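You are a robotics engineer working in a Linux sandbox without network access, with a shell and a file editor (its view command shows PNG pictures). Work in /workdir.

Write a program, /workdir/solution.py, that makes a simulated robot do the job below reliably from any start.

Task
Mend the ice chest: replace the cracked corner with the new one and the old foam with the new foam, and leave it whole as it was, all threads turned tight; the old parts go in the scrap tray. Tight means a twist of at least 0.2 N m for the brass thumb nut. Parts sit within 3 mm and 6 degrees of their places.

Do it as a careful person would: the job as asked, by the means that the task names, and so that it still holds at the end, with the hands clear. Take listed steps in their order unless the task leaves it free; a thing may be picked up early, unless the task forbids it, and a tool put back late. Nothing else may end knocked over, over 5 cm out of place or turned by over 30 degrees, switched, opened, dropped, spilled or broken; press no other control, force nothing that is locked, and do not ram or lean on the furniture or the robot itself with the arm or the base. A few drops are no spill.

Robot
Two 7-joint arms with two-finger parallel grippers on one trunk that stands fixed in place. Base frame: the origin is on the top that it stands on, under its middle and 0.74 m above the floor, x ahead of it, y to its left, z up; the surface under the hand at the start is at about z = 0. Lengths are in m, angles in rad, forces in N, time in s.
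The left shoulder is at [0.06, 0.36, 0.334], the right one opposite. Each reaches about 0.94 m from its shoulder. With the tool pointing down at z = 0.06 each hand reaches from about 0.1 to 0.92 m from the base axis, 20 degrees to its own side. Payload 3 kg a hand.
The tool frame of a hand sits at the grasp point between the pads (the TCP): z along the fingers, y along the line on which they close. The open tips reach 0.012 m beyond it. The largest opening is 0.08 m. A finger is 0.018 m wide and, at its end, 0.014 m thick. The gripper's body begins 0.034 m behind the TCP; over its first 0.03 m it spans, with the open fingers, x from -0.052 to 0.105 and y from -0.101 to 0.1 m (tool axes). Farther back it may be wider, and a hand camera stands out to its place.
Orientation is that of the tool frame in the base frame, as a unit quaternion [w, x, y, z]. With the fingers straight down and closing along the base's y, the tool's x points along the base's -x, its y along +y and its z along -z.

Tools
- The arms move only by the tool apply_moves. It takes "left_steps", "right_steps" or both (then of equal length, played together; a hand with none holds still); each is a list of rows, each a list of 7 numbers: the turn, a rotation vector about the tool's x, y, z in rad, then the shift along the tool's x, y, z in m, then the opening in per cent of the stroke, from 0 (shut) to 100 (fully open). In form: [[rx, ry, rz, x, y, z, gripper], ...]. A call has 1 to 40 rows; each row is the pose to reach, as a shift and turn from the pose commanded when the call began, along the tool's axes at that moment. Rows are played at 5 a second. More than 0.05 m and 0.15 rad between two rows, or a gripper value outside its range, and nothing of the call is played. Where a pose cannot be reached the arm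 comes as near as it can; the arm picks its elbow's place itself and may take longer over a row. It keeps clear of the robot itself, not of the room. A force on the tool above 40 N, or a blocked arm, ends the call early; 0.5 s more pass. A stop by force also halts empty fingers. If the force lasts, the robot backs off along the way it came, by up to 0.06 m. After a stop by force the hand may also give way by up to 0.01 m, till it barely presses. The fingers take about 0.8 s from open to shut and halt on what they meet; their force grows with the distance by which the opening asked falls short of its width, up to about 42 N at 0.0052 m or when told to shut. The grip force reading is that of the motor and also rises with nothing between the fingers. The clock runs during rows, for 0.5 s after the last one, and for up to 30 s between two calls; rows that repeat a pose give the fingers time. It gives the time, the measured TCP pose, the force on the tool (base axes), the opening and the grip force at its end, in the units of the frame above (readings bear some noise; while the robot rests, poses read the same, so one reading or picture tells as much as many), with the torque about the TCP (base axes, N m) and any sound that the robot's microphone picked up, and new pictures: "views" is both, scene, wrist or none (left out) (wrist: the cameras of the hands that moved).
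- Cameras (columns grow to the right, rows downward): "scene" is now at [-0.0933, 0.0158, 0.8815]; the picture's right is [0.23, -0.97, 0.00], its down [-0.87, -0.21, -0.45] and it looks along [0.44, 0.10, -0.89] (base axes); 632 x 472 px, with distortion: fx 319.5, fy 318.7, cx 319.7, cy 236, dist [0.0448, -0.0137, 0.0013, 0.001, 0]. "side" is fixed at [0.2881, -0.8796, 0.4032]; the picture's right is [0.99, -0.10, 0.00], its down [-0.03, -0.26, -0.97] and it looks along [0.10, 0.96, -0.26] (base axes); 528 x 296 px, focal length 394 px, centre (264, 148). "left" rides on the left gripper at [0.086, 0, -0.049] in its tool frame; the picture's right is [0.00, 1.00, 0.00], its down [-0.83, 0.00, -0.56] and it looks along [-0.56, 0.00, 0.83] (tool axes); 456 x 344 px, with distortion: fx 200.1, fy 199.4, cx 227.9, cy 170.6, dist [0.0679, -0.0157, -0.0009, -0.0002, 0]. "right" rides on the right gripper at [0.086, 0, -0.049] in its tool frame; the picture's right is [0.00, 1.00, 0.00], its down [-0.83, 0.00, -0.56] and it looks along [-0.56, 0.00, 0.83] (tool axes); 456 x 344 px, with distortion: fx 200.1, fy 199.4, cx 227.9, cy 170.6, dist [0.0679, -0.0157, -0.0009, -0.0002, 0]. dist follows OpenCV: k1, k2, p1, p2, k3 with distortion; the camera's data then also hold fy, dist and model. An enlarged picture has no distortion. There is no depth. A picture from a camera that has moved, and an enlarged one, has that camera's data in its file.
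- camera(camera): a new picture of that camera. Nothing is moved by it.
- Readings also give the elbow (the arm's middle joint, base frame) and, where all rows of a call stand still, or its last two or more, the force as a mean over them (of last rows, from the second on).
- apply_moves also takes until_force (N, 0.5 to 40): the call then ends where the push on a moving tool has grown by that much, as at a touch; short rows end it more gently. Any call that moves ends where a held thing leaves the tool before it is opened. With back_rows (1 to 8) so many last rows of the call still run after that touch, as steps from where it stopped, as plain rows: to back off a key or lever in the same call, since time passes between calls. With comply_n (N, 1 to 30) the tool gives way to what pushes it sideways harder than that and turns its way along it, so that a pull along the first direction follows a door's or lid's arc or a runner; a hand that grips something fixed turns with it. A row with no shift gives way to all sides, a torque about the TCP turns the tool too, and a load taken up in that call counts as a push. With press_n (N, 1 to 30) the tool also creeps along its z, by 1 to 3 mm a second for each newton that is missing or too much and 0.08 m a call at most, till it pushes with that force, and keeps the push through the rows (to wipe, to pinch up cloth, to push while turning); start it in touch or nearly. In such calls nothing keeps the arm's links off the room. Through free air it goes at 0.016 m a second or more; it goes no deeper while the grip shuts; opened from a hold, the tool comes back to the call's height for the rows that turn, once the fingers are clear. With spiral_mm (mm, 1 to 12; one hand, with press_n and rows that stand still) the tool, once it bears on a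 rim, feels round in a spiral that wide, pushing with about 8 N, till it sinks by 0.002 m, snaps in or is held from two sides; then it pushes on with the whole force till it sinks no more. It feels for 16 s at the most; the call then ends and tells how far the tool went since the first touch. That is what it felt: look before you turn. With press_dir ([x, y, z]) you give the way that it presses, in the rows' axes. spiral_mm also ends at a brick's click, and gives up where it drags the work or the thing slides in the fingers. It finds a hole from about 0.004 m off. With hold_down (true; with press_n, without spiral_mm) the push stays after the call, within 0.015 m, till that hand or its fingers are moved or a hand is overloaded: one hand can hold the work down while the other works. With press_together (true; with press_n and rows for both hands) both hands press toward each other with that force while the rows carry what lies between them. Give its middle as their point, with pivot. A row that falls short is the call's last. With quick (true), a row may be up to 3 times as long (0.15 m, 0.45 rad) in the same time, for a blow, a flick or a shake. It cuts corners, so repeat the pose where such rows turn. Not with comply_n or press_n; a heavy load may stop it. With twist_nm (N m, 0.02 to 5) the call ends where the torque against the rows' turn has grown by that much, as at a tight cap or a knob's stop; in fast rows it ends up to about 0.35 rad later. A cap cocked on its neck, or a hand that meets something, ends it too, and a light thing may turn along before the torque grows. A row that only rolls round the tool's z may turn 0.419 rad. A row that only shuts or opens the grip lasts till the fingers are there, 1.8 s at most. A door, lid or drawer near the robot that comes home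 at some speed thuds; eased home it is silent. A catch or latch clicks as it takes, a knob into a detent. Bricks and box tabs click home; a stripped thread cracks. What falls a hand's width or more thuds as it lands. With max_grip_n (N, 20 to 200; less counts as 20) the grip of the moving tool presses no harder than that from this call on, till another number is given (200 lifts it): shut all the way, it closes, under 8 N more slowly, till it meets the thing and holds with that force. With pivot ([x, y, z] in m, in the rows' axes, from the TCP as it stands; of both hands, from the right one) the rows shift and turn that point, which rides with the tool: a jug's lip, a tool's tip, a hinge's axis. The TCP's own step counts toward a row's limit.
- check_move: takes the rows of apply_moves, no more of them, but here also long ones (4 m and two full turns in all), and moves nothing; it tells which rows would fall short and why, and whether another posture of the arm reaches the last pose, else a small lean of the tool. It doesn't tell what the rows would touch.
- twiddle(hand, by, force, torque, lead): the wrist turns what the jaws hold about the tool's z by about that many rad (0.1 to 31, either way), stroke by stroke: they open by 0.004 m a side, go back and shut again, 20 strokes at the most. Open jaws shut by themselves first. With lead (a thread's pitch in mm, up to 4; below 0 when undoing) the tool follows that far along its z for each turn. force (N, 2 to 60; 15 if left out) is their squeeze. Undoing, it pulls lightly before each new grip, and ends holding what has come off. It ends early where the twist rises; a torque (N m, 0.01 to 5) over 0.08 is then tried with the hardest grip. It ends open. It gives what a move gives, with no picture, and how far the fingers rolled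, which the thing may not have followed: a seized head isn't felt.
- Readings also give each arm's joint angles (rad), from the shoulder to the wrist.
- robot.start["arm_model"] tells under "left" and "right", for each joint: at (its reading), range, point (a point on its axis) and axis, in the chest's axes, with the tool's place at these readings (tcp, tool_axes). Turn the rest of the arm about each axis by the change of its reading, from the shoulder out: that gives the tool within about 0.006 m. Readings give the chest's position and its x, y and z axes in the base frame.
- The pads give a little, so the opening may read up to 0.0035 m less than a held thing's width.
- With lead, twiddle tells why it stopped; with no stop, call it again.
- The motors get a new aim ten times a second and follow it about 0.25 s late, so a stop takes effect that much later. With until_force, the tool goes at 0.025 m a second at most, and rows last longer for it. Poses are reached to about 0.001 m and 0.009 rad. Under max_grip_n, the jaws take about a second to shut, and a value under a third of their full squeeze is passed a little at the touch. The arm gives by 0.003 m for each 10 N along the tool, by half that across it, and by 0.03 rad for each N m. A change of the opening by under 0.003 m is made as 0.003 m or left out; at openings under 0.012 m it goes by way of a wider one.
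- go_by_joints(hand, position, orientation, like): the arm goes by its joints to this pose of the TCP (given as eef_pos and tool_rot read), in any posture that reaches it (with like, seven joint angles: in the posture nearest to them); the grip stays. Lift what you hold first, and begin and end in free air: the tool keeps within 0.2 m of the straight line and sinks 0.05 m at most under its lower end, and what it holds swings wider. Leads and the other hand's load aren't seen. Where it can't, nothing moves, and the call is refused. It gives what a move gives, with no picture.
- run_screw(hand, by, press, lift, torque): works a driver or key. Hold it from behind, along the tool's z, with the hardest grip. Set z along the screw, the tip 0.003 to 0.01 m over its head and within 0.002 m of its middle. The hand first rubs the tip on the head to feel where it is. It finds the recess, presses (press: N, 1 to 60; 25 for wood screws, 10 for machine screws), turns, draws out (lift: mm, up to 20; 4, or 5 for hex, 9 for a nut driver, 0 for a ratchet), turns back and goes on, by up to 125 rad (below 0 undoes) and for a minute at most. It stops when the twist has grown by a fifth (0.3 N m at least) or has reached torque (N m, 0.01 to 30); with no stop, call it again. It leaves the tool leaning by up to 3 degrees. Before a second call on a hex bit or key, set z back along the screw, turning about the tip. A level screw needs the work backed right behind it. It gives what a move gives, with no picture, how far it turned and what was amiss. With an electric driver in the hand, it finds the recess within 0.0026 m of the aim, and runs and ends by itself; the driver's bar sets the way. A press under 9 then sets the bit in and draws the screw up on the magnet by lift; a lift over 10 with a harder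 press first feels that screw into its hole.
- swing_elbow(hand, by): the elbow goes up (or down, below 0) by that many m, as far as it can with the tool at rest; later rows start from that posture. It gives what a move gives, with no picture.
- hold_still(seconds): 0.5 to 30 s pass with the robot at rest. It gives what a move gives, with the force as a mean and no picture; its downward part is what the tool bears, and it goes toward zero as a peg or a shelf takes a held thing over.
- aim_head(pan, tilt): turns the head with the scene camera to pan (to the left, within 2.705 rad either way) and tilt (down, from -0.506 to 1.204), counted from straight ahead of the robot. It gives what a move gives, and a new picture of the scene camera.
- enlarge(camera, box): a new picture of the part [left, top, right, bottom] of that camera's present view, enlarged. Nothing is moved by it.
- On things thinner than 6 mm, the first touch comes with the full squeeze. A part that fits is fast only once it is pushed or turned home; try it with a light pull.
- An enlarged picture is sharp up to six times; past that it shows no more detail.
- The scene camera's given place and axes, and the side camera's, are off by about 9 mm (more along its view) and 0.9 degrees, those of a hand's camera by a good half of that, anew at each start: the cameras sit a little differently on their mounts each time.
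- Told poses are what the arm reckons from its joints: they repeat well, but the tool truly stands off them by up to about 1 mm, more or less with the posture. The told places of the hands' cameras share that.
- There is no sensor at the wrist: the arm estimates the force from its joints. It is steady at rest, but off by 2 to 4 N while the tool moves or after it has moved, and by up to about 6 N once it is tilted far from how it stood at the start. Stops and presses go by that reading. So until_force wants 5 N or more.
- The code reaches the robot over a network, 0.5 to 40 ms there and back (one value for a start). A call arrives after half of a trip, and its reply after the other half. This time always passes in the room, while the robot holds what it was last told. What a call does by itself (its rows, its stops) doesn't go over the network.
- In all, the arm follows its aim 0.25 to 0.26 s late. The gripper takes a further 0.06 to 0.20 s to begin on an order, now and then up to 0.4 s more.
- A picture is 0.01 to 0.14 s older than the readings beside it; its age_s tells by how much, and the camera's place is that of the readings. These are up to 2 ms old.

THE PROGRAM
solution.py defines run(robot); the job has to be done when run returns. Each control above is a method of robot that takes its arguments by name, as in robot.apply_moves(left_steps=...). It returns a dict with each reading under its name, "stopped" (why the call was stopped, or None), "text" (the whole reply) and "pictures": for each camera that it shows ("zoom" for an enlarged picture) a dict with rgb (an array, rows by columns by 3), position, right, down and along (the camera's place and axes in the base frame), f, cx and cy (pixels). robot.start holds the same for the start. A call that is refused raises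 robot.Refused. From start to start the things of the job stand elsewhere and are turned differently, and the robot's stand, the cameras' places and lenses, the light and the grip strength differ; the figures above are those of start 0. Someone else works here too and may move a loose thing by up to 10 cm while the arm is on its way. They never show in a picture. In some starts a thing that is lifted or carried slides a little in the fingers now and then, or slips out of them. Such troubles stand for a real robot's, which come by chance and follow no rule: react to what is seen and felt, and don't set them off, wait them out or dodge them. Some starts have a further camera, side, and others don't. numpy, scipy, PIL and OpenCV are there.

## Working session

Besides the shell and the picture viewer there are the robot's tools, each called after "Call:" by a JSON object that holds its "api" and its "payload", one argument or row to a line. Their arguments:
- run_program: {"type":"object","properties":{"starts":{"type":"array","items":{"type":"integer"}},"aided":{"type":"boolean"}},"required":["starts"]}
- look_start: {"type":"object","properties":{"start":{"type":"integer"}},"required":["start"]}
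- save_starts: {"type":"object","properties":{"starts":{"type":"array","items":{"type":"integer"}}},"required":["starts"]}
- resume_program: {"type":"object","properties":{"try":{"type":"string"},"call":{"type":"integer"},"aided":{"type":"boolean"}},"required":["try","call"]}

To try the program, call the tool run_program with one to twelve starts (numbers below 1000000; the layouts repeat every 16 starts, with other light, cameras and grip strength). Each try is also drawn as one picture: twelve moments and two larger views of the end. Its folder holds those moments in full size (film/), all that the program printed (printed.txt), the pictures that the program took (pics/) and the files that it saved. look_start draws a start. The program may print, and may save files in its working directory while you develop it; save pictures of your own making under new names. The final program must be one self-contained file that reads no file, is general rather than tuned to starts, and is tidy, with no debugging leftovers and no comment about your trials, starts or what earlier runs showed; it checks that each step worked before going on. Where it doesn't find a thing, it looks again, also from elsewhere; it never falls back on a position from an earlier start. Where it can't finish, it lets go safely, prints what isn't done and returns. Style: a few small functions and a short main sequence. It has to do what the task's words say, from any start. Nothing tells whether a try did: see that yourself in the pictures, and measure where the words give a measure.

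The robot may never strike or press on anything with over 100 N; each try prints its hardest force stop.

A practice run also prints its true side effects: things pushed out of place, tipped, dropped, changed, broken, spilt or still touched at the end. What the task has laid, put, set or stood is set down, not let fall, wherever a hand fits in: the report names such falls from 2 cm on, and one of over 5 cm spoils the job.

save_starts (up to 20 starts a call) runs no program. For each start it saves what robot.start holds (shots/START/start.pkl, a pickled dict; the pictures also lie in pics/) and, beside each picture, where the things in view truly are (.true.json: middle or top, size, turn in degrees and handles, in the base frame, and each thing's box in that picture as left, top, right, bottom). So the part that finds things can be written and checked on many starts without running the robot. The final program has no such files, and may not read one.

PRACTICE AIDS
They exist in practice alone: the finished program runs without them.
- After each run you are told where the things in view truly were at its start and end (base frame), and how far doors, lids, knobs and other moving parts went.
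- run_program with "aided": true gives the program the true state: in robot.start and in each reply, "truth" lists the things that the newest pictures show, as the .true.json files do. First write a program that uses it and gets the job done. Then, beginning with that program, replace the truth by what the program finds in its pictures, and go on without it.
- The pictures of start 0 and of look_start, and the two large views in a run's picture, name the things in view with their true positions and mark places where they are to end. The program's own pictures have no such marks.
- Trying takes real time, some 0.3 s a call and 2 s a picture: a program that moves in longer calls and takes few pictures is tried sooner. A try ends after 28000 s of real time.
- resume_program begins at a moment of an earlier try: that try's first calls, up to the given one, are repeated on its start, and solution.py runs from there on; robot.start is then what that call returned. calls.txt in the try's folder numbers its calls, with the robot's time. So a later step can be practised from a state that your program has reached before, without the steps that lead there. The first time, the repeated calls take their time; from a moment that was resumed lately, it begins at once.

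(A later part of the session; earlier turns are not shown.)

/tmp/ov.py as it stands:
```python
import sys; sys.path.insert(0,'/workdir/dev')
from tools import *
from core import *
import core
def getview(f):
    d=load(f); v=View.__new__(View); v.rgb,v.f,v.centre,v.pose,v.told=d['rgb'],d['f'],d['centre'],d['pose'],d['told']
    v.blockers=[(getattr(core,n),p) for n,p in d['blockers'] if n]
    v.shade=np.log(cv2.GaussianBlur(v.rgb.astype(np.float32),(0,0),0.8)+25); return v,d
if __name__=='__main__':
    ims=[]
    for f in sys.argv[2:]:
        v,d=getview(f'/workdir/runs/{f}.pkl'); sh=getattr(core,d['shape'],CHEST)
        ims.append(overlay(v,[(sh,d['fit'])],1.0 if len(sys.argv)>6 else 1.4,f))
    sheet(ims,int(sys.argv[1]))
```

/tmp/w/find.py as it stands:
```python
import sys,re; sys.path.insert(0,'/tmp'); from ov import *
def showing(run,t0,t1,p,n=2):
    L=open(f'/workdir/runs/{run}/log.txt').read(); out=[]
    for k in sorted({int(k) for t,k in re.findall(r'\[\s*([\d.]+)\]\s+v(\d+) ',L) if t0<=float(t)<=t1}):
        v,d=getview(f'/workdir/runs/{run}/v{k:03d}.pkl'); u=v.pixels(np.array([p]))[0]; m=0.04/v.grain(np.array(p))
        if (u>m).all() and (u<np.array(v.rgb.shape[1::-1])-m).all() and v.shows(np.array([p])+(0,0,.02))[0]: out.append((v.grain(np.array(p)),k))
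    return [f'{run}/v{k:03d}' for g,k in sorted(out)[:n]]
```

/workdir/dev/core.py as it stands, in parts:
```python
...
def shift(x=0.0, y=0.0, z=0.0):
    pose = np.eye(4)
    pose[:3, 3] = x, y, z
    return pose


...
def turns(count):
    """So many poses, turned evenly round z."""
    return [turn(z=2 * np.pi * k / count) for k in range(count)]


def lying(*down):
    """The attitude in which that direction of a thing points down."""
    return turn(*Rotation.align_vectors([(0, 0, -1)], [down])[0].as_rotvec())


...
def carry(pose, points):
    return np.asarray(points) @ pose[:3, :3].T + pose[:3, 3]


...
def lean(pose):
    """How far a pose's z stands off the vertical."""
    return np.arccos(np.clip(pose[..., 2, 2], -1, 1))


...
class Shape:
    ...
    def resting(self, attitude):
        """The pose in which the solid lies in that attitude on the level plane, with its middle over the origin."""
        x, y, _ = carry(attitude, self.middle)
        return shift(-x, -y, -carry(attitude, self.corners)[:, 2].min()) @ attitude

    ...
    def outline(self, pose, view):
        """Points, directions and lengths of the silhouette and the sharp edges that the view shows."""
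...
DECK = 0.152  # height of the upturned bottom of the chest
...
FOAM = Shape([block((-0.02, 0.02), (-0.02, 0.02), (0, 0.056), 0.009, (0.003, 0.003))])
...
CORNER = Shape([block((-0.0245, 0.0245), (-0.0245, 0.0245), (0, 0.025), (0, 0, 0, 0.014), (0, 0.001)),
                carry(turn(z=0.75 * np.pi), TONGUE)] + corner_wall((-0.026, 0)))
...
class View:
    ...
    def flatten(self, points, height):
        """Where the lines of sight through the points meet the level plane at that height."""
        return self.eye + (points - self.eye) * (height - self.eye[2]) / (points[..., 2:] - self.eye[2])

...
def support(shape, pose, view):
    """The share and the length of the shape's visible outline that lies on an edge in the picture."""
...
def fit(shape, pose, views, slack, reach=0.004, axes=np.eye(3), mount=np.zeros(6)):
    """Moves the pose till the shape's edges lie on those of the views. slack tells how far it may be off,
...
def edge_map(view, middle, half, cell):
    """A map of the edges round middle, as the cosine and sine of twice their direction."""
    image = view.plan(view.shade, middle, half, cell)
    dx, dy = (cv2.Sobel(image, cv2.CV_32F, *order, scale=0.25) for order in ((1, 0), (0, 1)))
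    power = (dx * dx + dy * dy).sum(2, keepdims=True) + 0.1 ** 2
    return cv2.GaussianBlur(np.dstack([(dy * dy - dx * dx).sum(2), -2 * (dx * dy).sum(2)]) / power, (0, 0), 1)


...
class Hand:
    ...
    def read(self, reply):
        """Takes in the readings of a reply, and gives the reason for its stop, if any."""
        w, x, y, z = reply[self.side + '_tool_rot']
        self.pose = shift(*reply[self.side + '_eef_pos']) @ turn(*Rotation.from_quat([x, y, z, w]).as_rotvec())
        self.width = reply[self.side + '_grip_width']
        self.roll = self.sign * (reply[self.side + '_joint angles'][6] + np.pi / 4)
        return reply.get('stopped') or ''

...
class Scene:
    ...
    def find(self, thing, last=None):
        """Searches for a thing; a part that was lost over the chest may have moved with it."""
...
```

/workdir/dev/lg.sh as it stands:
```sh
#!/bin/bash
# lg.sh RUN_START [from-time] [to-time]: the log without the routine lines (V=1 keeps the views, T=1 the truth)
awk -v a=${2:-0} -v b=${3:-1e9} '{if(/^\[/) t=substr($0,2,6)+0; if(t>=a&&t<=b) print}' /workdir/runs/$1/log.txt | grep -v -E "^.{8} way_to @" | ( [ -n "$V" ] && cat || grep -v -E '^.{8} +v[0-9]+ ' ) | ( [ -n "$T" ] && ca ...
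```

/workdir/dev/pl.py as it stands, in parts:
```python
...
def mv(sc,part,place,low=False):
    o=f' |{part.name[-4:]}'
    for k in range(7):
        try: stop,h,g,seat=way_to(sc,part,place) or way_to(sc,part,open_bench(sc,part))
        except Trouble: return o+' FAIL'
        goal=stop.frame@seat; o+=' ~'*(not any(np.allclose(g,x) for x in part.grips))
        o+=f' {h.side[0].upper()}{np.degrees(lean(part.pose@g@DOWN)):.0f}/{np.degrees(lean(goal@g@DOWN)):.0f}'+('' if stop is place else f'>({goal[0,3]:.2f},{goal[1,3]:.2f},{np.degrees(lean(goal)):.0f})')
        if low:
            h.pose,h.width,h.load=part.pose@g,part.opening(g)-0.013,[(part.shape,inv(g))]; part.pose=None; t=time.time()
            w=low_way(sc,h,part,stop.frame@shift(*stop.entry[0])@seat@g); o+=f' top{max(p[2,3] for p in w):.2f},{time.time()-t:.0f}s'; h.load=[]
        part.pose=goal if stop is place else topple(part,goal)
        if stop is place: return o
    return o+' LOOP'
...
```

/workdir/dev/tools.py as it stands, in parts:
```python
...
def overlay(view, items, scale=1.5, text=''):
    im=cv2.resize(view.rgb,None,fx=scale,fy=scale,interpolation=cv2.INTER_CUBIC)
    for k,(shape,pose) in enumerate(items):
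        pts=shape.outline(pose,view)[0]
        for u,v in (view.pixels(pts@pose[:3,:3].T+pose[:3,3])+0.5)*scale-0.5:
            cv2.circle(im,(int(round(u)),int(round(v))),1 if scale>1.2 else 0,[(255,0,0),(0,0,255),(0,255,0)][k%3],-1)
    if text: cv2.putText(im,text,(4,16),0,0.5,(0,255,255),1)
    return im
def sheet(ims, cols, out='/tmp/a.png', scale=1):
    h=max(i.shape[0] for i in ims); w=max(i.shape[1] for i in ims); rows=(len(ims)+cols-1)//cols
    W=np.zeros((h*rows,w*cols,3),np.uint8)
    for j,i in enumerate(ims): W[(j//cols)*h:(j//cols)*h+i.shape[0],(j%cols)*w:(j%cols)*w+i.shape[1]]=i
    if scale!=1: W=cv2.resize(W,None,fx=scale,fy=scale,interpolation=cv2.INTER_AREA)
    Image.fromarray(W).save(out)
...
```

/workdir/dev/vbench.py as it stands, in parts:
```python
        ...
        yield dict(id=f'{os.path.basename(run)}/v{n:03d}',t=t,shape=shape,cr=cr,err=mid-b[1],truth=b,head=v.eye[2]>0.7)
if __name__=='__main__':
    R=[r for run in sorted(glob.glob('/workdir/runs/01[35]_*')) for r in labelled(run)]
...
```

```bash
cd /workdir; V=1 dev/lg.sh 015_start199 505 510 | grep -v check | cut -c1-110 | head -12;  V=1 dev/lg.sh 015_start200 528 545 | grep -v check| cut -c1-110 | grep -v "cr 0.[0-4]" | head -20; V=1 dev/lg.sh 015_start197 1295 1298 | grep -v check| cut -c1-110 | grep -v "cr 0.[0-4]" | head; V=1 dev/lg.sh 015_start197 650 653 | grep -v check| cut -c1-110 | grep -v "cr 0.[0-4]" | head -8; python - <<'E'
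exec(open('/tmp/w/find.py').read())
print(showing('015_start197',692,1232,(0.294,0.082,0.152),3),showing('015_start204',692,1115,(0.355,0.137,0.179),3),showing('015_start193',592,1700,(0.425,-0.287,0.053),3))
E
```

```text
[ 508.6] DROP clamp bar step 2 row 4/13 at (290.7,190.0,206.7) y137.6 l0.1 width 0.0
[ 508.6] find !!!! clamp bar [0.2963 0.2017 0.2065]
[ 508.6] v40 WHOLE cr 0.90 sh 0.90 len 1.083 tint 0.44 (335.4,196.8,0.0) y-104.2 l0.0
[ 508.6] v41 BAR cr 0.19 sh 0.26 len 0.100 tint 0.47 (287.3,132.8,155.0) y-59.3 l0.0
[ 508.6] v41 BAR cr 0.25 sh 0.30 len 0.113 tint 0.50 (286.8,131.7,156.0) y-61.3 l7.8
[ 508.6] v42 BAR cr 0.73 sh 0.73 len 0.307 tint 0.65 (308.3,165.8,152.0) y-44.4 l0.0
[ 508.6] v42 BAR cr 0.88 sh 0.88 len 0.264 tint 0.79 (306.7,164.1,150.5) y-44.5 l13.3
[ 508.6] v43 BAR cr 0.74 sh 0.74 len 0.310 tint 0.66 (308.3,165.8,152.0) y-44.4 l0.0
[ 508.6] v43 BAR cr 0.88 sh 0.88 len 0.264 tint 0.80 (306.7,164.1,150.5) y-44.4 l12.8
[ 508.6] v44 BAR cr 0.59 sh 0.59 len 0.248 tint 0.70 (298.5,175.5,152.0) y-44.4 l0.0
[ 508.6] v44 BAR cr 0.71 sh 0.71 len 0.200 tint 0.85 (296.5,174.7,152.2) y-44.8 l13.7
[ 508.6] v45 BAR cr 0.13 sh 0.39 len 0.045 tint 0.12 (243.0,287.6,159.8) y124.0 l90.0
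[ 530.6] DROP clamp bar step 2 row 12/14 at (213.8,192.3,190.5) y170.7 l0.0 width 0.0
[ 530.6] find !!!! clamp bar [0.2133 0.1923 0.1899]
[ 530.6] v34 WHOLE cr 0.91 sh 0.91 len 1.049 tint 0.36 (233.6,143.4,0.0) y-99.5 l0.0
[ 530.6] v34 WHOLE cr 0.92 sh 0.92 len 1.057 tint 0.36 (233.6,143.2,-0.1) y-99.5 l0.1
[ 530.6] v37 BAR cr 0.52 sh 0.70 len 0.101 tint 0.73 (177.9,198.1,152.0) y171.9 l0.0
[ 530.6] v37 BAR cr 0.54 sh 0.71 len 0.103 tint 0.73 (178.5,197.6,152.6) y171.9 l2.3
[ 530.6] v41 BAR cr 0.50 sh 0.55 len 0.249 tint 0.11 (50.9,574.2,0.0) y90.0 l0.0
[ 530.6] spot -> False clamp bar right None cpu9
[ 544.5] v43 BAR cr 0.71 sh 0.71 len 0.303 tint 0.67 (242.7,188.8,152.0) y-8.4 l0.0
[ 544.5] v43 BAR cr 0.90 sh 0.90 len 0.298 tint 0.67 (242.6,187.5,150.7) y-9.3 l5.1
[ 544.5] v46 BAR cr 0.57 sh 0.57 len 0.233 tint 0.33 (227.0,-8.1,159.8) y98.6 l90.0
[ 544.5] v49 BAR cr 0.70 sh 0.72 len 0.132 tint 0.52 (367.7,257.8,7.6) y166.9 l90.5
[ 544.5] spot -> True clamp bar right (242.6,187.5,150.7) y-9.3 l5.1 cpu11
[ 544.5] put -> None (242.6,187.5,150.7) y-9.3 l5.1 | chest: (-45.0,1.6,150.7) y90.2 l5.1 cpu21
[ 544.5] plan -> none 
[ 544.5] plan -> none 
[ 544.5] STEP OK take the bar off
[ 544.5] move ==== cracked corner from (150.8,45.2,152.0) y-99.5 l0.0 | chest: (110.5,-65.5,152.0) y0.0 l0.0
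[ 544.5] plan -> right src (150.8,45.2,171.0) y80.5 l0.0 roll -0.7 dst (436.5,-170.9,49.0) y44.3 l0.0 seat (-5
[1297.9] DROP clamp bar step 7 row 2/12 at (346.3,199.0,197.6) y144.0 l0.4 width 0.0
[1297.9] find !!!! clamp bar [0.3388 0.1881 0.1975]
[1297.9] v228 WHOLE cr 0.90 sh 0.90 len 0.938 tint 0.53 (368.3,166.1,0.0) y-114.9 l0.0
[1297.9] v230 BAR cr 0.54 sh 0.54 len 0.154 tint 0.13 (225.9,290.6,159.8) y-39.3 l90.0
[1297.9] v235 BAR cr 0.83 sh 0.83 len 0.160 tint 0.77 (338.1,207.4,181.6) y157.3 l105.8
[1297.9] spot -> True clamp bar right (338.1,207.4,181.6) y157.3 l105.8 cpu7
[1297.9] put -> None (338.1,207.4,181.6) y157.3 l105.8 | chest: (-24.7,-44.8,181.6) y-87.8 l105.8 cpu8
[1297.9] plan -> none 
[1297.9] plan -> none 
[1297.9] plan -> right loose RELAY src (335.7,203.8,184.7) y150.0 l0.0 roll 0.7 dst (150.3,-77.5,22.8) y138.1 
[ 652.6] DROP new foam step 5 row 5/19 at (260.6,-40.4,163.7) y116.4 l0.4 width 0.0
[ 652.6] find !!!! new foam [ 0.2625 -0.0259 0.1654]
[ 652.6] v79 FOAM cr 0.86 sh 0.86 len 0.210 tint 0.65 (288.0,-21.8,20.0) y24.7 l90.0
[ 652.6] v79 FOAM cr 0.93 sh 0.93 len 0.229 tint 0.66 (288.4,-20.2,16.4) y23.2 l87.2
[ 652.6] spot -> True new foam right (288.4,-20.2,16.4) y23.2 l87.2 
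[ 652.6] put -> None (288.4,-20.2,16.4) y23.2 l87.2 
[ 652.6] plan -> none 
[ 652.6] plan -> none 
['015_start197/v119', '015_start197/v171', '015_start197/v207'] ['015_start204/v098', '015_start204/v197', '015_start204/v110'] ['015_start193/v114', '015_start193/v204', '015_start193/v283']
```

```bash
cd /workdir; python /tmp/ov.py 3 015_start199/v042 015_start200/v043 015_start197/v235 015_start197/v079 015_start197/v119 015_start204/v098 015_start204/v110 015_start193/v114 015_start193/v204
```

```text
(no output)
```

View /tmp/a.png

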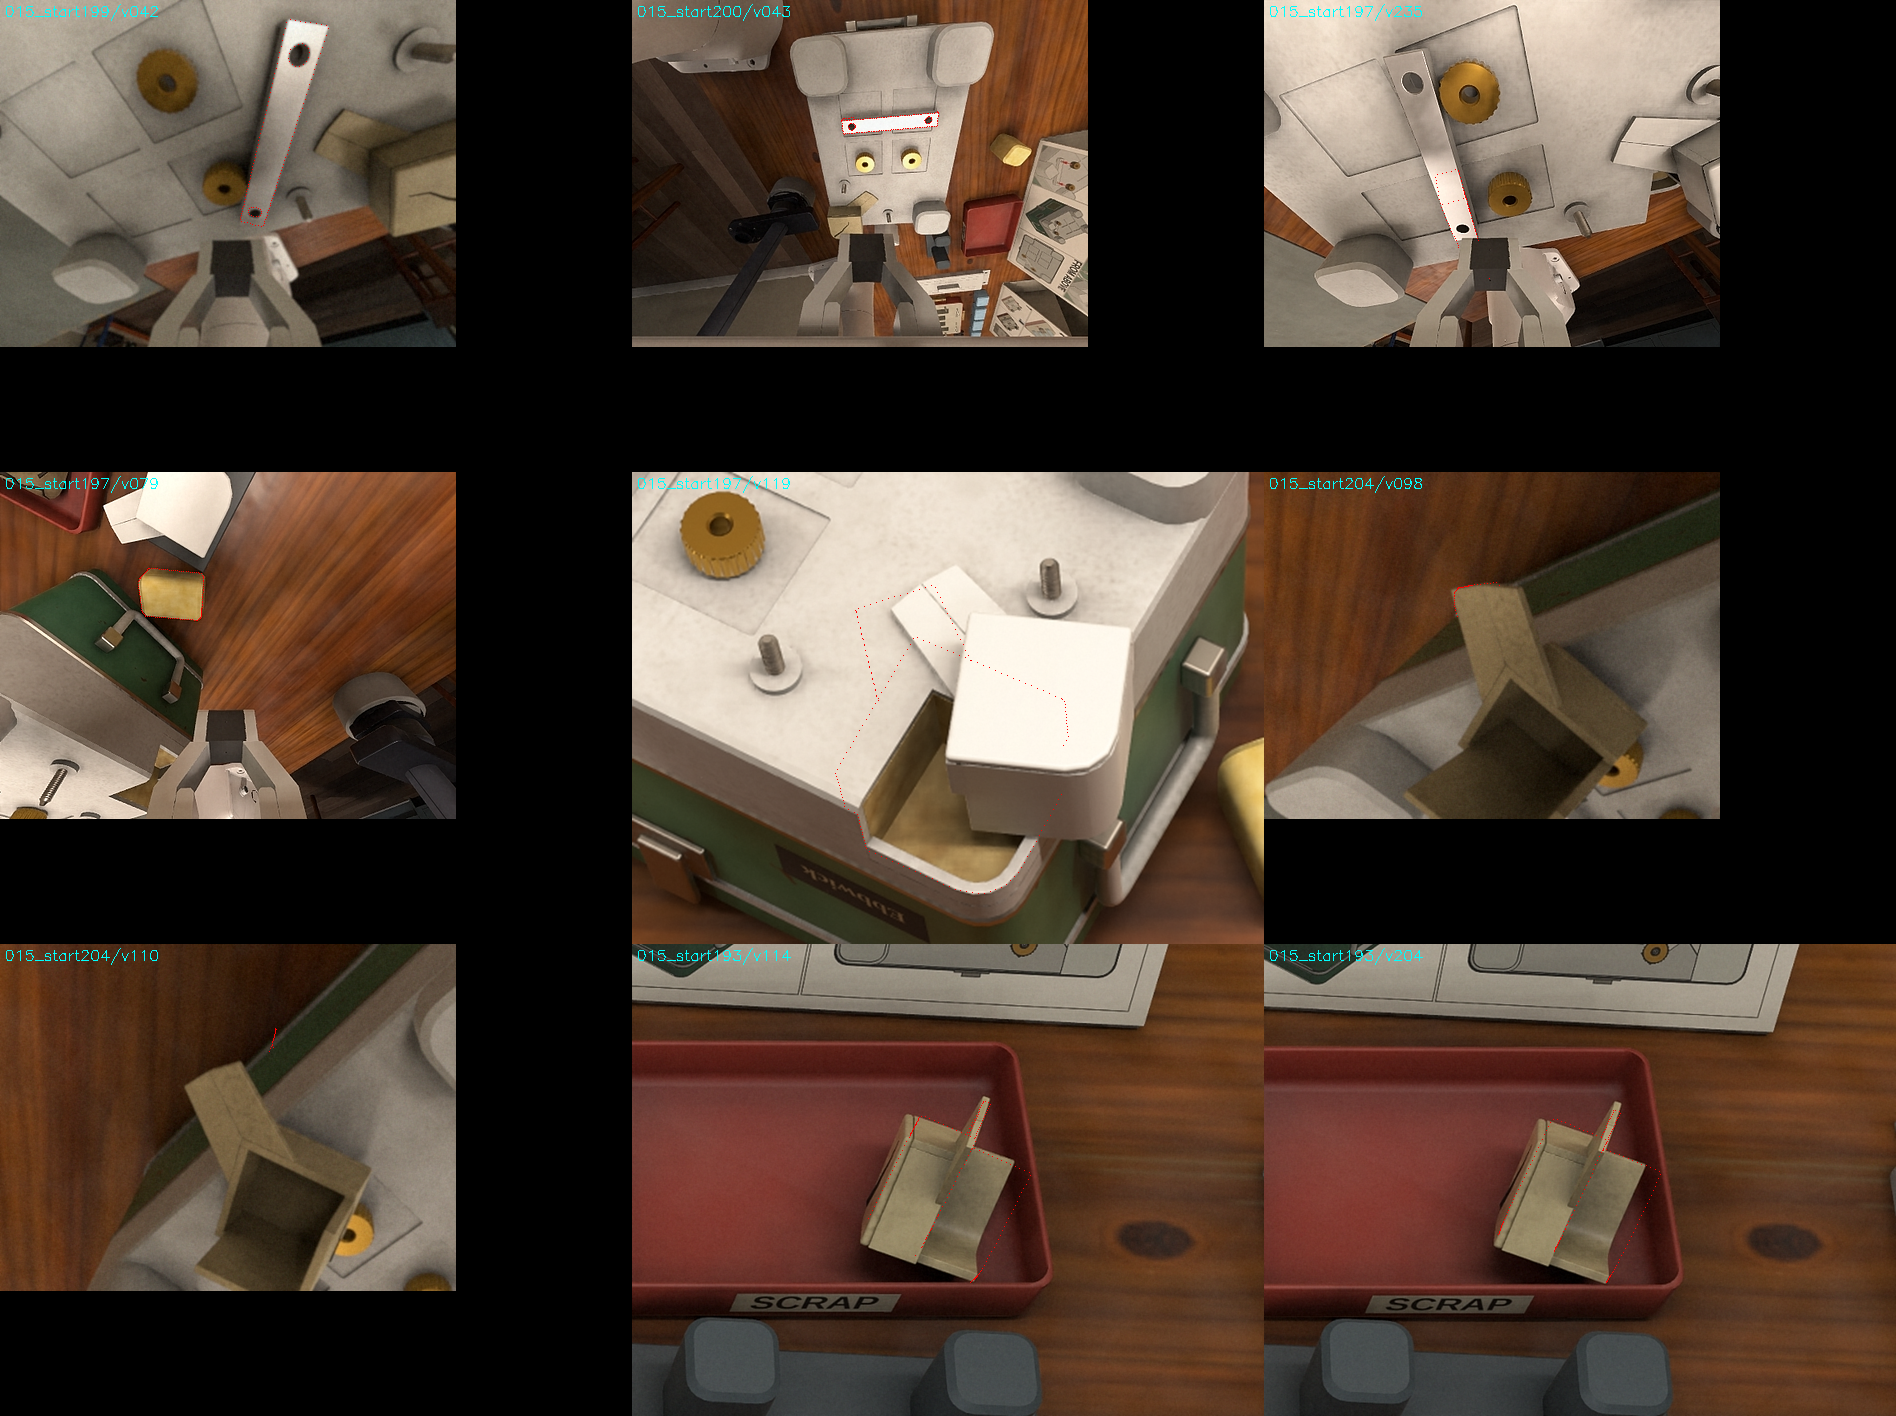

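```bash
cd /workdir; cat > /tmp/w/gen.py <<'E'
exec(open('/tmp/w/find.py').read())
def sphere(n):
    z=np.linspace(-1,1,2*n+1)[1::2]; a=np.arange(n)*2.4
    return np.column_stack([np.sqrt(1-z*z)*np.cos(a),np.sqrt(1-z*z)*np.sin(a),z])
def search2(shape, rests, view, place, radius, div, keep, slack):
    size = shape.size.max()
    cell, guesses = max(size / div, radius / 80), []
    wide, far = int(1.1 * size / cell), int(radius / cell) + 1
    height = np.mean([np.quantile(carry(rest, shape.corners)[:, 2], 0.7) for rest in rests[::7]])
    middle = np.array([place[0], place[1], height])
    edges = edge_map(view, middle, wide + far, cell)
    for rest in rests:
        pose = shift(place[0], place[1]) @ rest
        points, directions, lengths = shape.outline(pose, view)
        if len(points) < 8: continue
        flat = view.flatten(carry(pose, points), height)
        along = view.flatten(carry(pose, points + 1e-4 * directions), height) - flat
        angle = 2 * np.arctan2(along[:, 1], along[:, 0])
        column, row = np.clip(np.rint((flat - middle)[:, :2] / cell), -wide, wide).astype(int).T + wide
        pattern = np.zeros((2 * wide + 1, 2 * wide + 1, 2), np.float32)
        np.add.at(pattern, (row, column), lengths[:, None] * np.column_stack([np.cos(angle), np.sin(angle)]))
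        _, score, _, spot = cv2.minMaxLoc(cv2.matchTemplate(edges, pattern, cv2.TM_CCORR))
        guesses.append((score / np.sqrt(lengths.sum()), shift(*(np.array(spot) - far) * cell) @ pose))
    guesses.sort(key=lambda guess: -guess[0])
    poses = [fit(shape, guess, [view], slack, 3 * cell) for _, guess in guesses[:keep]]
    return [(np.prod(support(shape, pose, view)),k,pose) for k,pose in enumerate(poses)]
cases=[('015_start204/v098',(0.355,0.137,0.179),DECK),('015_start204/v110',(0.355,0.137,0.179),DECK),('015_start193/v114',(0.425,-0.24,0.03),0.004),('015_start197/v119',(0.294,0.082,0.152),DECK),('015_start207/v060',(0.054,-0.049,0.038),0),('015_start207/v157',(0.054,-0.049,0.038),0)]
if __name__=='__main__':
  n,ny,div=map(int,sys.argv[1:4]); ims=[]
  for f,p,level in cases:
    v,d=getview(f'/workdir/runs/{f}.pkl'); t=time.time(); v.blockers=[b for b in v.blockers if b[0] not in (CORNER,FOAM)]
    if '193' in f: p=v.flatten(carry(v.pose,[*((np.array([310,210])-v.centre)/v.f),1]),0.03)
    base=[CORNER.resting(lying(*dd)) for dd in sphere(n)]
    rests=[shift(z=level)@yaw@r for r in base for yaw in turns(ny)]
    res=search2(CORNER,rests,v,np.array(p)+(.008,-.005,0),0.035,div,20,(0.01,0.01,0.015,.25,.25,.2)); res.sort(key=lambda r:-r[0])
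    print(f,f'{time.time()-t:.0f}s',[(round(a,2),k) for a,k,_ in res[:5]],np.round(support(CORNER,res[0][2],v),2),carry(res[0][2],CORNER.middle),np.degrees(lean(res[0][2])).round())
    ims.append(overlay(v,[(CORNER,res[0][2])],1.0,f))
  sheet(ims,3)
E
OMP_NUM_THREADS=1 python /tmp/w/gen.py 80 24 35
```

```text
015_start204/v098 11s [(np.float64(0.14), 19), (np.float64(0.11), 6), (np.float64(0.1), 5), (np.float64(0.1), 18), (np.float64(0.09), 2)] [0.48 0.3 ] [0.3481 0.1211 0.2024] 64.0
015_start204/v110 11s [(np.float64(0.38), 17), (np.float64(0.38), 0), (np.float64(0.14), 16), (np.float64(0.13), 14), (np.float64(0.12), 12)] [0.81 0.48] [0.3545 0.1365 0.1801] 162.0
015_start193/v114 11s [(np.float64(0.4), 2), (np.float64(0.26), 0), (np.float64(0.25), 1), (np.float64(0.22), 3), (np.float64(0.19), 9)] [0.89 0.45] [ 0.4275 -0.2883  0.0448] 89.0
015_start197/v119 10s [(np.float64(0.14), 11), (np.float64(0.12), 3), (np.float64(0.12), 16), (np.float64(0.11), 8), (np.float64(0.09), 5)] [0.51 0.28] [0.2941 0.0835 0.1537] 178.0
015_start207/v060 11s [(np.float64(0.31), 16), (np.float64(0.22), 7), (np.float64(0.2), 9), (np.float64(0.19), 18), (np.float64(0.17), 14)] [0.92 0.34] [ 0.0551 -0.0489  0.04  ] 18.0
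015_start207/v157 11s [(np.float64(0.19), 9), (np.float64(0.17), 6), (np.float64(0.16), 8), (np.float64(0.14), 13), (np.float64(0.13), 3)] [0.67 0.28] [ 0.1016 -0.0481  0.0452] 88.0
```

View /tmp/a.png

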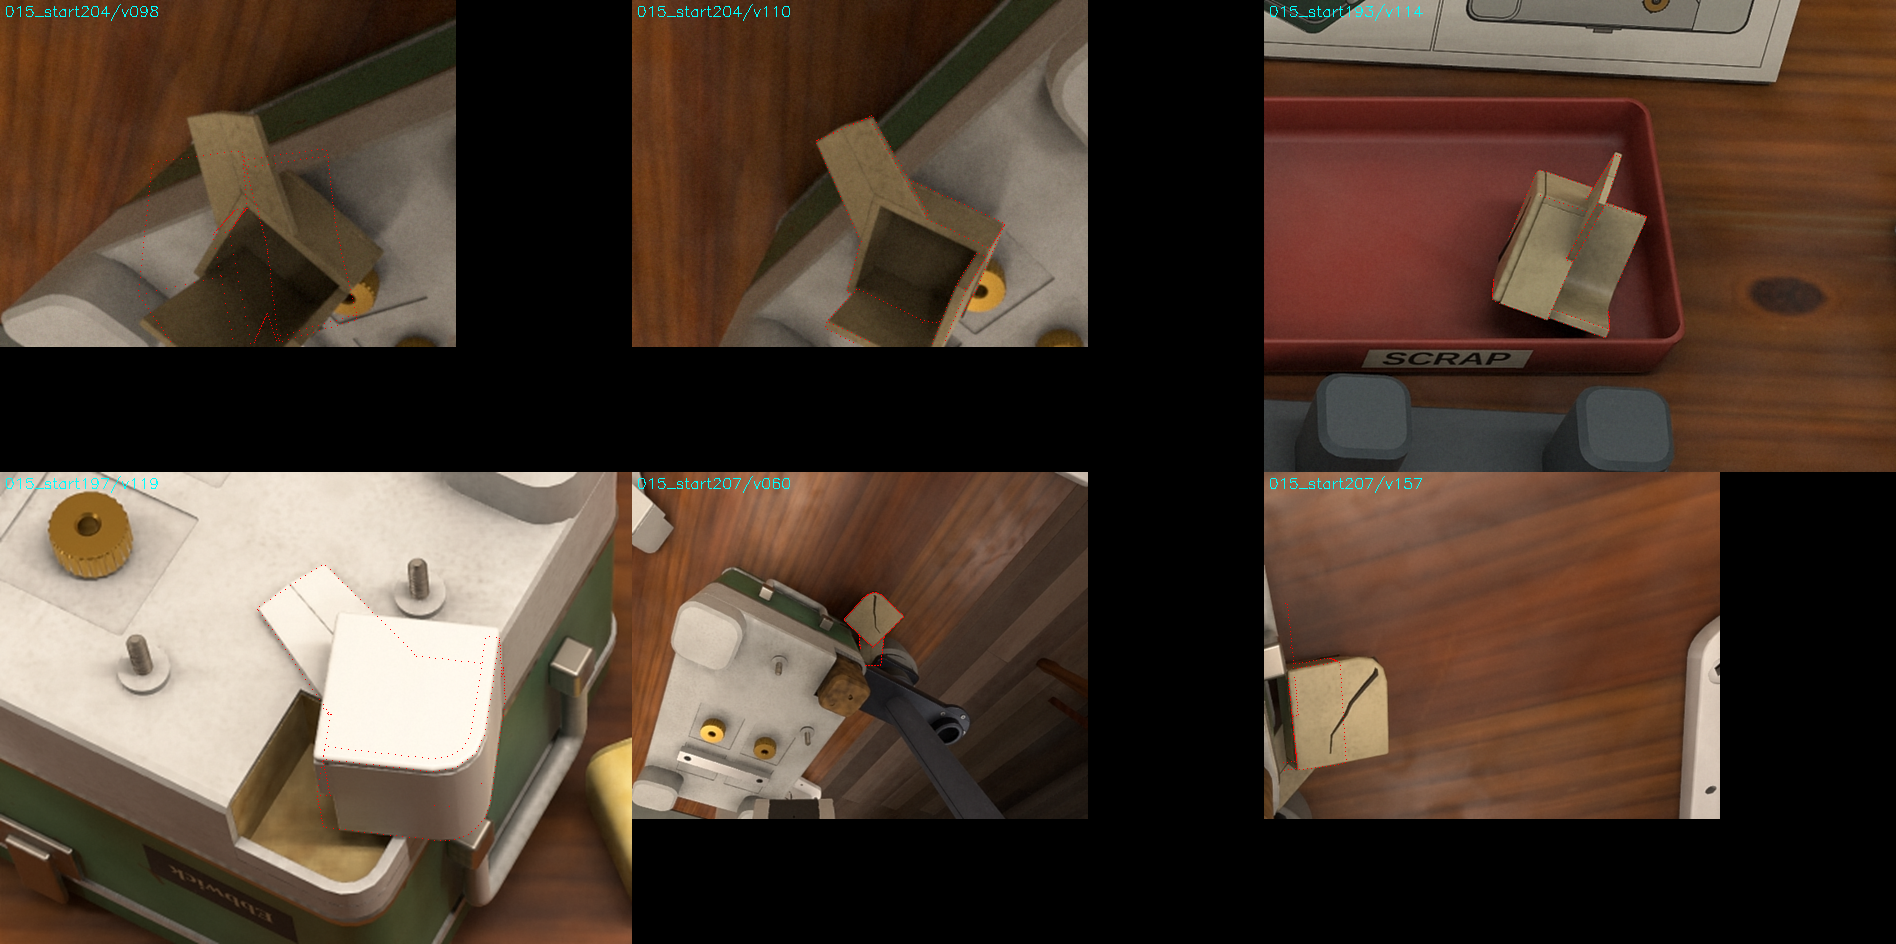

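```bash
cd /workdir; W=190 dev/lg.sh 015_start193 1826 2065 | grep -E "RELAY|put ->|lower|grip_seen|STOP" | sed 's/plan -> //; s/RELAY//' | cut -c1-160; echo; W=190 dev/lg.sh 015_start205 773 1490 | grep -E "RELAY|put ->|lower -> F|STOP|take -> F" | sed 's/plan -> //; s/RELAY//' | cut -c1-160 | head -50
```

```text
[1853.6] left  src (371.8,199.6,29.2) y67.0 l45.0 roll 2.4 dst (485.3,282.5,29.2) y-53.6 l45.0 seat (488.5,278.2,20.0) y126.4 l90.0 
[1875.0] grip_seen -> width 0.0203 slid [ 1.1 -0.3 1.1] turn [-0.3 0.9 0.1] 
[1877.6] lower -> True off [-0.0939 -0.5925 0.8808] 
[1880.3] put -> None (488.9,277.7,20.9) y126.4 l90.0 
[1903.6] right  src (472.3,300.3,33.9) y126.2 l0.1 roll 0.4 dst (497.7,304.1,33.0) y55.8 l0.0 seat (482.0,280.9,20.0) y55.8 l90.0 
[1919.0] grip_seen -> width 0.0199 slid [0.9 0.1 0.1] turn [0. 1.6 0.1] 
[1921.9] lower -> True off [0.2808 0.2626 1.4763] 
[1924.5] put -> None (482.5,281.4,20.7) y55.6 l91.0 
[1924.5] right  src (498.5,304.7,33.2) y55.6 l1.0 roll -0.8 dst (454.2,299.0,33.0) y55.6 l0.0 seat (438.4,275.9,20.0) y55.6 l90.0 
[1937.3] grip_seen -> width 0.0203 slid [ 0.9 0.1 -0.8] turn [0. 0.1 0.5] 
[1940.2] lower -> True off [-0.1983 0.9175 0.8081] 
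[1943.0] put -> None (438.3,276.7,20.8) y55.1 l89.9 
[1943.0] right  src (454.2,299.7,33.9) y55.3 l0.2 roll -0.9 dst (438.2,328.9,33.0) y103.8 l0.0 seat (444.9,301.7,20.0) y103.8 l90.0 
[1956.2] grip_seen -> width 0.0199 slid [-0.2 0.1 0.2] turn [0.1 0.5 0.1] 
[1958.9] lower -> True off [-0.3493 -0.0795 1.3966] 
[1961.5] put -> None (445.1,302.7,20.1) y103.6 l90.3 
[1961.5] right  src (438.6,330.0,32.9) y103.6 l0.3 roll -0.0 dst (465.6,309.9,33.0) y65.5 l0.0 seat (454.0,284.4,20.0) y65.5 l90.0 
[1972.9] grip_seen -> width 0.0199 slid [-1.5 0.2 -0.6] turn [-0.9 1.8 0.5] 
[1975.7] lower -> True off [0.6651 0.4372 1.8362] 
[1978.6] put -> None (455.2,285.9,20.3) y65.3 l90.8 
[1978.6] right  src (467.0,311.5,32.9) y65.3 l0.8 roll -0.7 dst (459.2,212.4,33.0) y67.8 l0.0 seat (448.7,186.4,20.0) y67.8 l90.0 
[1993.2] put -> None (510.5,319.1,20.0) y-114.7 l90.0 
[1993.2] right  src (498.8,293.6,33.0) y65.3 l0.0 roll -0.6 dst (522.4,232.7,33.0) y88.9 l0.0 seat (522.9,260.7,20.0) y-91.1 l90.0 
[2007.3] grip_seen -> width 0.0203 slid [ 0.8 0.2 -0.3] turn [-1.1 1.1 0.6] 
[2010.2] lower -> True off [0.2709 0.4539 0.6988] 
[2013.0] put -> None (523.6,261.3,20.7) y-91.0 l89.8 
[2013.0] right  src (522.7,216.4,32.1) y88.9 l29.8 roll -0.1 dst (524.8,272.6,52.3) y165.8 l38.0 seat (518.6,274.1,6.4) y-14.2 l22.0 
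[2032.8] grip_seen -> width 0.0203 slid [-1.4 0. -0.6] turn [ 0.5 -2.3 -0.2] 
[2035.6] lower -> True off [ 0.1877 -0.4041 0.6298] 
[2038.4] put -> None (518.3,275.3,0.0) y165.6 l0.0 
[2056.4] grip_seen -> width 0.0203 slid [-0.3 0.1 0.3] turn [-0.1 -0.5 0.2] 
[2062.3] lower -> True off [-0.2601 0.0211 0.2658] 

[ 827.6] put -> None (148.4,-160.5,25.0) y90.0 l180.0 cpu26
[ 859.3] right  src (142.1,-154.8,23.3) y138.3 l30.0 roll 0.4 dst (180.1,-96.9,39.7) y175.8 l30.0 seat (185.8,-97.3,33.2) y175.8 l120.0 
[ 883.9] put -> None (142.9,-160.2,27.1) y-137.9 l179.7 cpu27
[ 956.2] right  src (137.8,-153.3,25.5) y126.3 l29.8 roll 0.2 dst (198.6,-84.3,39.7) y145.3 l30.0 seat (203.2,-87.6,33.2) y145.3 l120.0 
[ 979.8] put -> None (139.2,-158.7,26.4) y-85.1 l178.8 cpu25
[ 979.8] right  src (150.2,-153.8,24.3) y24.1 l46.1 roll -1.5 dst (176.1,-31.8,64.3) y125.7 l45.0 seat (177.2,-33.4,52.3) y35.7 l90.0 
[1047.7] put -> None (180.6,-37.3,32.7) y64.1 l90.0 cpu13
[1047.7] right loose  src (190.9,-45.7,62.3) y135.0 l0.0 roll 0.4 dst (145.7,-36.7,80.3) y126.9 l25.5 seat (147.9,-20.4,52.3) y30.5 l90.0 
[1067.7] take -> False width 0.0547 at (191.9,-46.7,132.7) y135.6 l0.3 
[1067.7] right loose  src (191.6,-46.2,62.3) y135.0 l0.0 roll 0.4 dst (187.7,-162.5,80.2) y5.2 l25.5 seat (200.5,-173.1,52.3) y-90.7 l90.0 
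[1071.5] take -> False width 0.0547 at (191.0,-44.9,132.9) y135.0 l0.2 cpu11
[1111.8] left  src (140.2,-57.3,39.2) y150.8 l30.0 roll -1.5 dst (148.9,-152.2,58.2) y-151.1 l38.0 seat (143.8,-155.0,33.3) y-151.1 l22.0 
[1121.2] take -> False width 0.0799 at (125.4,-49.4,76.0) y150.7 l30.3 
[1166.6] left  src (139.6,-55.2,39.2) y150.7 l30.0 roll -1.5 dst (142.7,-161.2,58.2) y-153.1 l38.0 seat (137.5,-163.8,33.3) y-153.1 l22.0 
[1175.4] take -> False width 0.0799 at (126.4,-48.8,74.1) y150.7 l30.3 
[1223.1] left  src (139.7,-55.1,39.2) y150.6 l30.0 roll -1.5 dst (143.5,-137.8,58.2) y-168.6 l38.0 seat (137.8,-139.0,33.3) y-168.6 l22.0 
[1231.9] take -> False width 0.0799 at (126.1,-48.7,75.0) y150.6 l30.0 
[1281.8] left  src (139.9,-54.9,39.2) y150.6 l30.0 roll -1.5 dst (181.8,-239.3,58.2) y-158.8 l38.0 seat (176.4,-241.4,33.3) y-158.8 l22.0 
[1290.4] take -> False width 0.0799 at (125.9,-48.5,76.3) y150.5 l30.1 
[1339.3] left  src (139.7,-55.1,39.2) y150.7 l30.0 roll -1.5 dst (161.8,-97.3,58.2) y-79.9 l38.0 seat (162.8,-103.0,33.3) y-79.9 l22.0 
[1348.1] take -> False width 0.0799 at (126.7,-48.4,74.5) y150.4 l30.0 
[1376.7] right  src (139.7,-55.1,39.2) y150.5 l30.0 roll 0.5 dst (148.4,6.7,58.2) y37.2 l38.0 seat (153.1,10.2,33.3) y37.2 l22.0 
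[1413.6] #887 apply_moves STOP row 3: FORCE [0.1401, -0.057, 0.0395] [-0.1, -0.5, -2.4]
[1415.8] put -> None (158.4,-67.5,24.8) y150.9 l90.1 
[1468.0] right loose  src (147.4,-61.5,53.4) y60.0 l0.0 roll -1.0 dst (175.7,-115.2,53.2) y24.1 l0.0 seat (181.0,-126.5,24.6) y115.0 l90.1 
[1482.6] #1002 apply_moves STOP row 7: FORCE [0.1746, -0.1158, 0.0531] [-1.7, -0.9, -0.4]
[1485.4] put -> None (180.4,-126.1,24.3) y114.8 l90.3 
```

```bash
cd /workdir; W=230 T=1 dev/lg.sh 015_start205 859.2 884 | grep -v "check " | head -24; echo; W=230 T=1 V=1 dev/lg.sh 015_start205 1111 1122 | grep -v "check " | head; grep -A12 -E "^ *#?(7[0-9][0-9]) " /dev/null; grep -n "" runs/015_start205/calls.txt | awk -F'[ :]+' '{print}' | grep -E " 11(1[1-9]|2[0-2])\.[0-9]" | cut -c1-200 | tail -12
```

```text
[ 859.3] plan -> right RELAY src (142.1,-154.8,23.3) y138.3 l30.0 roll 0.4 dst (180.1,-96.9,39.7) y175.8 l30.0 seat (185.8,-97.3,33.2) y175.8 l120.0 
[ 870.1] truth new corner 0.124 -0.156 0.025 -54.0 180
[ 870.1] take -> True width 0.0554 at (140.0,-155.3,22.6) y140.4 l28.1 
[ 870.1] low_way -> 17 poses, top 0.106 
[ 871.7] truth new corner 0.126 -0.155 0.089 -53.0 179
[ 871.7] #366 apply_moves [0.1414, -0.1542, 0.0859] [0.9, 0.8, -2.6] ["right hand out of reach, approached as far as the arm can: row 3 (row 3: the arm would meet the robots body; short by 0.004 m and 0.052 rad)"]
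[ 871.7] grip_seen -> width 0.0554 UNSEEN 
[ 871.7] low_way -> 17 poses, top 0.106 
[ 873.3] #368 apply_moves [0.1414, -0.1541, 0.0858] [1.0, 0.7, -2.6] ["right hand out of reach, approached as far as the arm can: row 2 (row 2: the arm would meet the robots body; short by 0.008 m and 0.07 rad)"]
[ 873.3] grip_seen -> width 0.0554 UNSEEN 
[ 873.3] low_way -> 17 poses, top 0.106 
[ 874.9] #370 apply_moves [0.1414, -0.1541, 0.0858] [0.9, 0.7, -2.6] ["right hand out of reach, approached as far as the arm can: row 2 (row 2: the arm would meet the robots body; short by 0.008 m and 0.07 rad)"]
[ 874.9] grip_seen -> width 0.0554 UNSEEN 
[ 874.9] low_way -> 17 poses, top 0.106 
[ 876.6] #372 apply_moves [0.1414, -0.1541, 0.0858] [0.9, 0.7, -2.5] ["right hand out of reach, approached as far as the arm can: row 2 (row 2: the arm would meet the robots body; short by 0.008 m and 0.07 rad)"]
[ 876.6] grip_seen -> width 0.0554 UNSEEN 
[ 876.6] low_way -> 4 poses, top 0.089 
[ 878.0] #374 apply_moves [0.1414, -0.1541, 0.0858] [0.8, 0.7, -2.5] ["right hand out of reach, approached as far as the arm can: row 1 (row 1: the arm would meet the robots body; short by 0.003 m and 0.0 rad)"]
[ 881.3] truth new corner 0.124 -0.156 0.026 -54.0 180
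[ 883.9] find !!!! new corner [ 0.1268 -0.1619 0.0257]
[ 883.9] spot -> True new corner right (142.9,-160.2,27.1) y-137.9 l179.7 cpu23
[ 883.9] put -> None (142.9,-160.2,27.1) y-137.9 l179.7 cpu27
[ 883.9] plan -> none 

[1111.8] plan -> left RELAY src (140.2,-57.3,39.2) y150.8 l30.0 roll -1.5 dst (148.9,-152.2,58.2) y-151.1 l38.0 seat (143.8,-155.0,33.3) y-151.1 l22.0 
[1119.4] v133 CORNER cr 0.82 sh 0.82 len 0.479 tint 0.48 (157.9,-65.4,24.5) y150.7 l90.0
[1119.4] v133 CORNER cr 0.86 sh 0.86 len 0.507 tint 0.47 (157.9,-65.6,26.3) y151.1 l89.7
[1120.5] #576 apply_moves [0.1263, -0.0492, 0.0753] [1.1, -0.7, 4.3] ["left hand out of reach, approached as far as the arm can: row 2 (row 2: the arm would meet the robots body; short by 0.01 m and 0.0 rad)"]
[1121.2] #577 apply_moves [0.1254, -0.0494, 0.076] [1.6, -1.3, 4.0] ["left hand out of reach, approached as far as the arm can: row 1 (row 1: the arm would meet the robots body; short by 0.029 m and 0.0 rad)"]
[1121.2] take -> False width 0.0799 at (125.4,-49.4,76.0) y150.7 l30.3 
[1121.2] plan -> none 
568:568 1111.8 s go_by_joints
569:569 1111.8 s check_move
570:570 1111.8 s check_move
571:571 1111.8 s check_move
572:572 1111.8 s check_move
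573:573 1116.9 s apply_moves
574:574 1119.4 s apply_moves
575:575 1119.4 s enlarge
576:576 1120.5 s apply_moves
577:577 1121.2 s apply_moves
```

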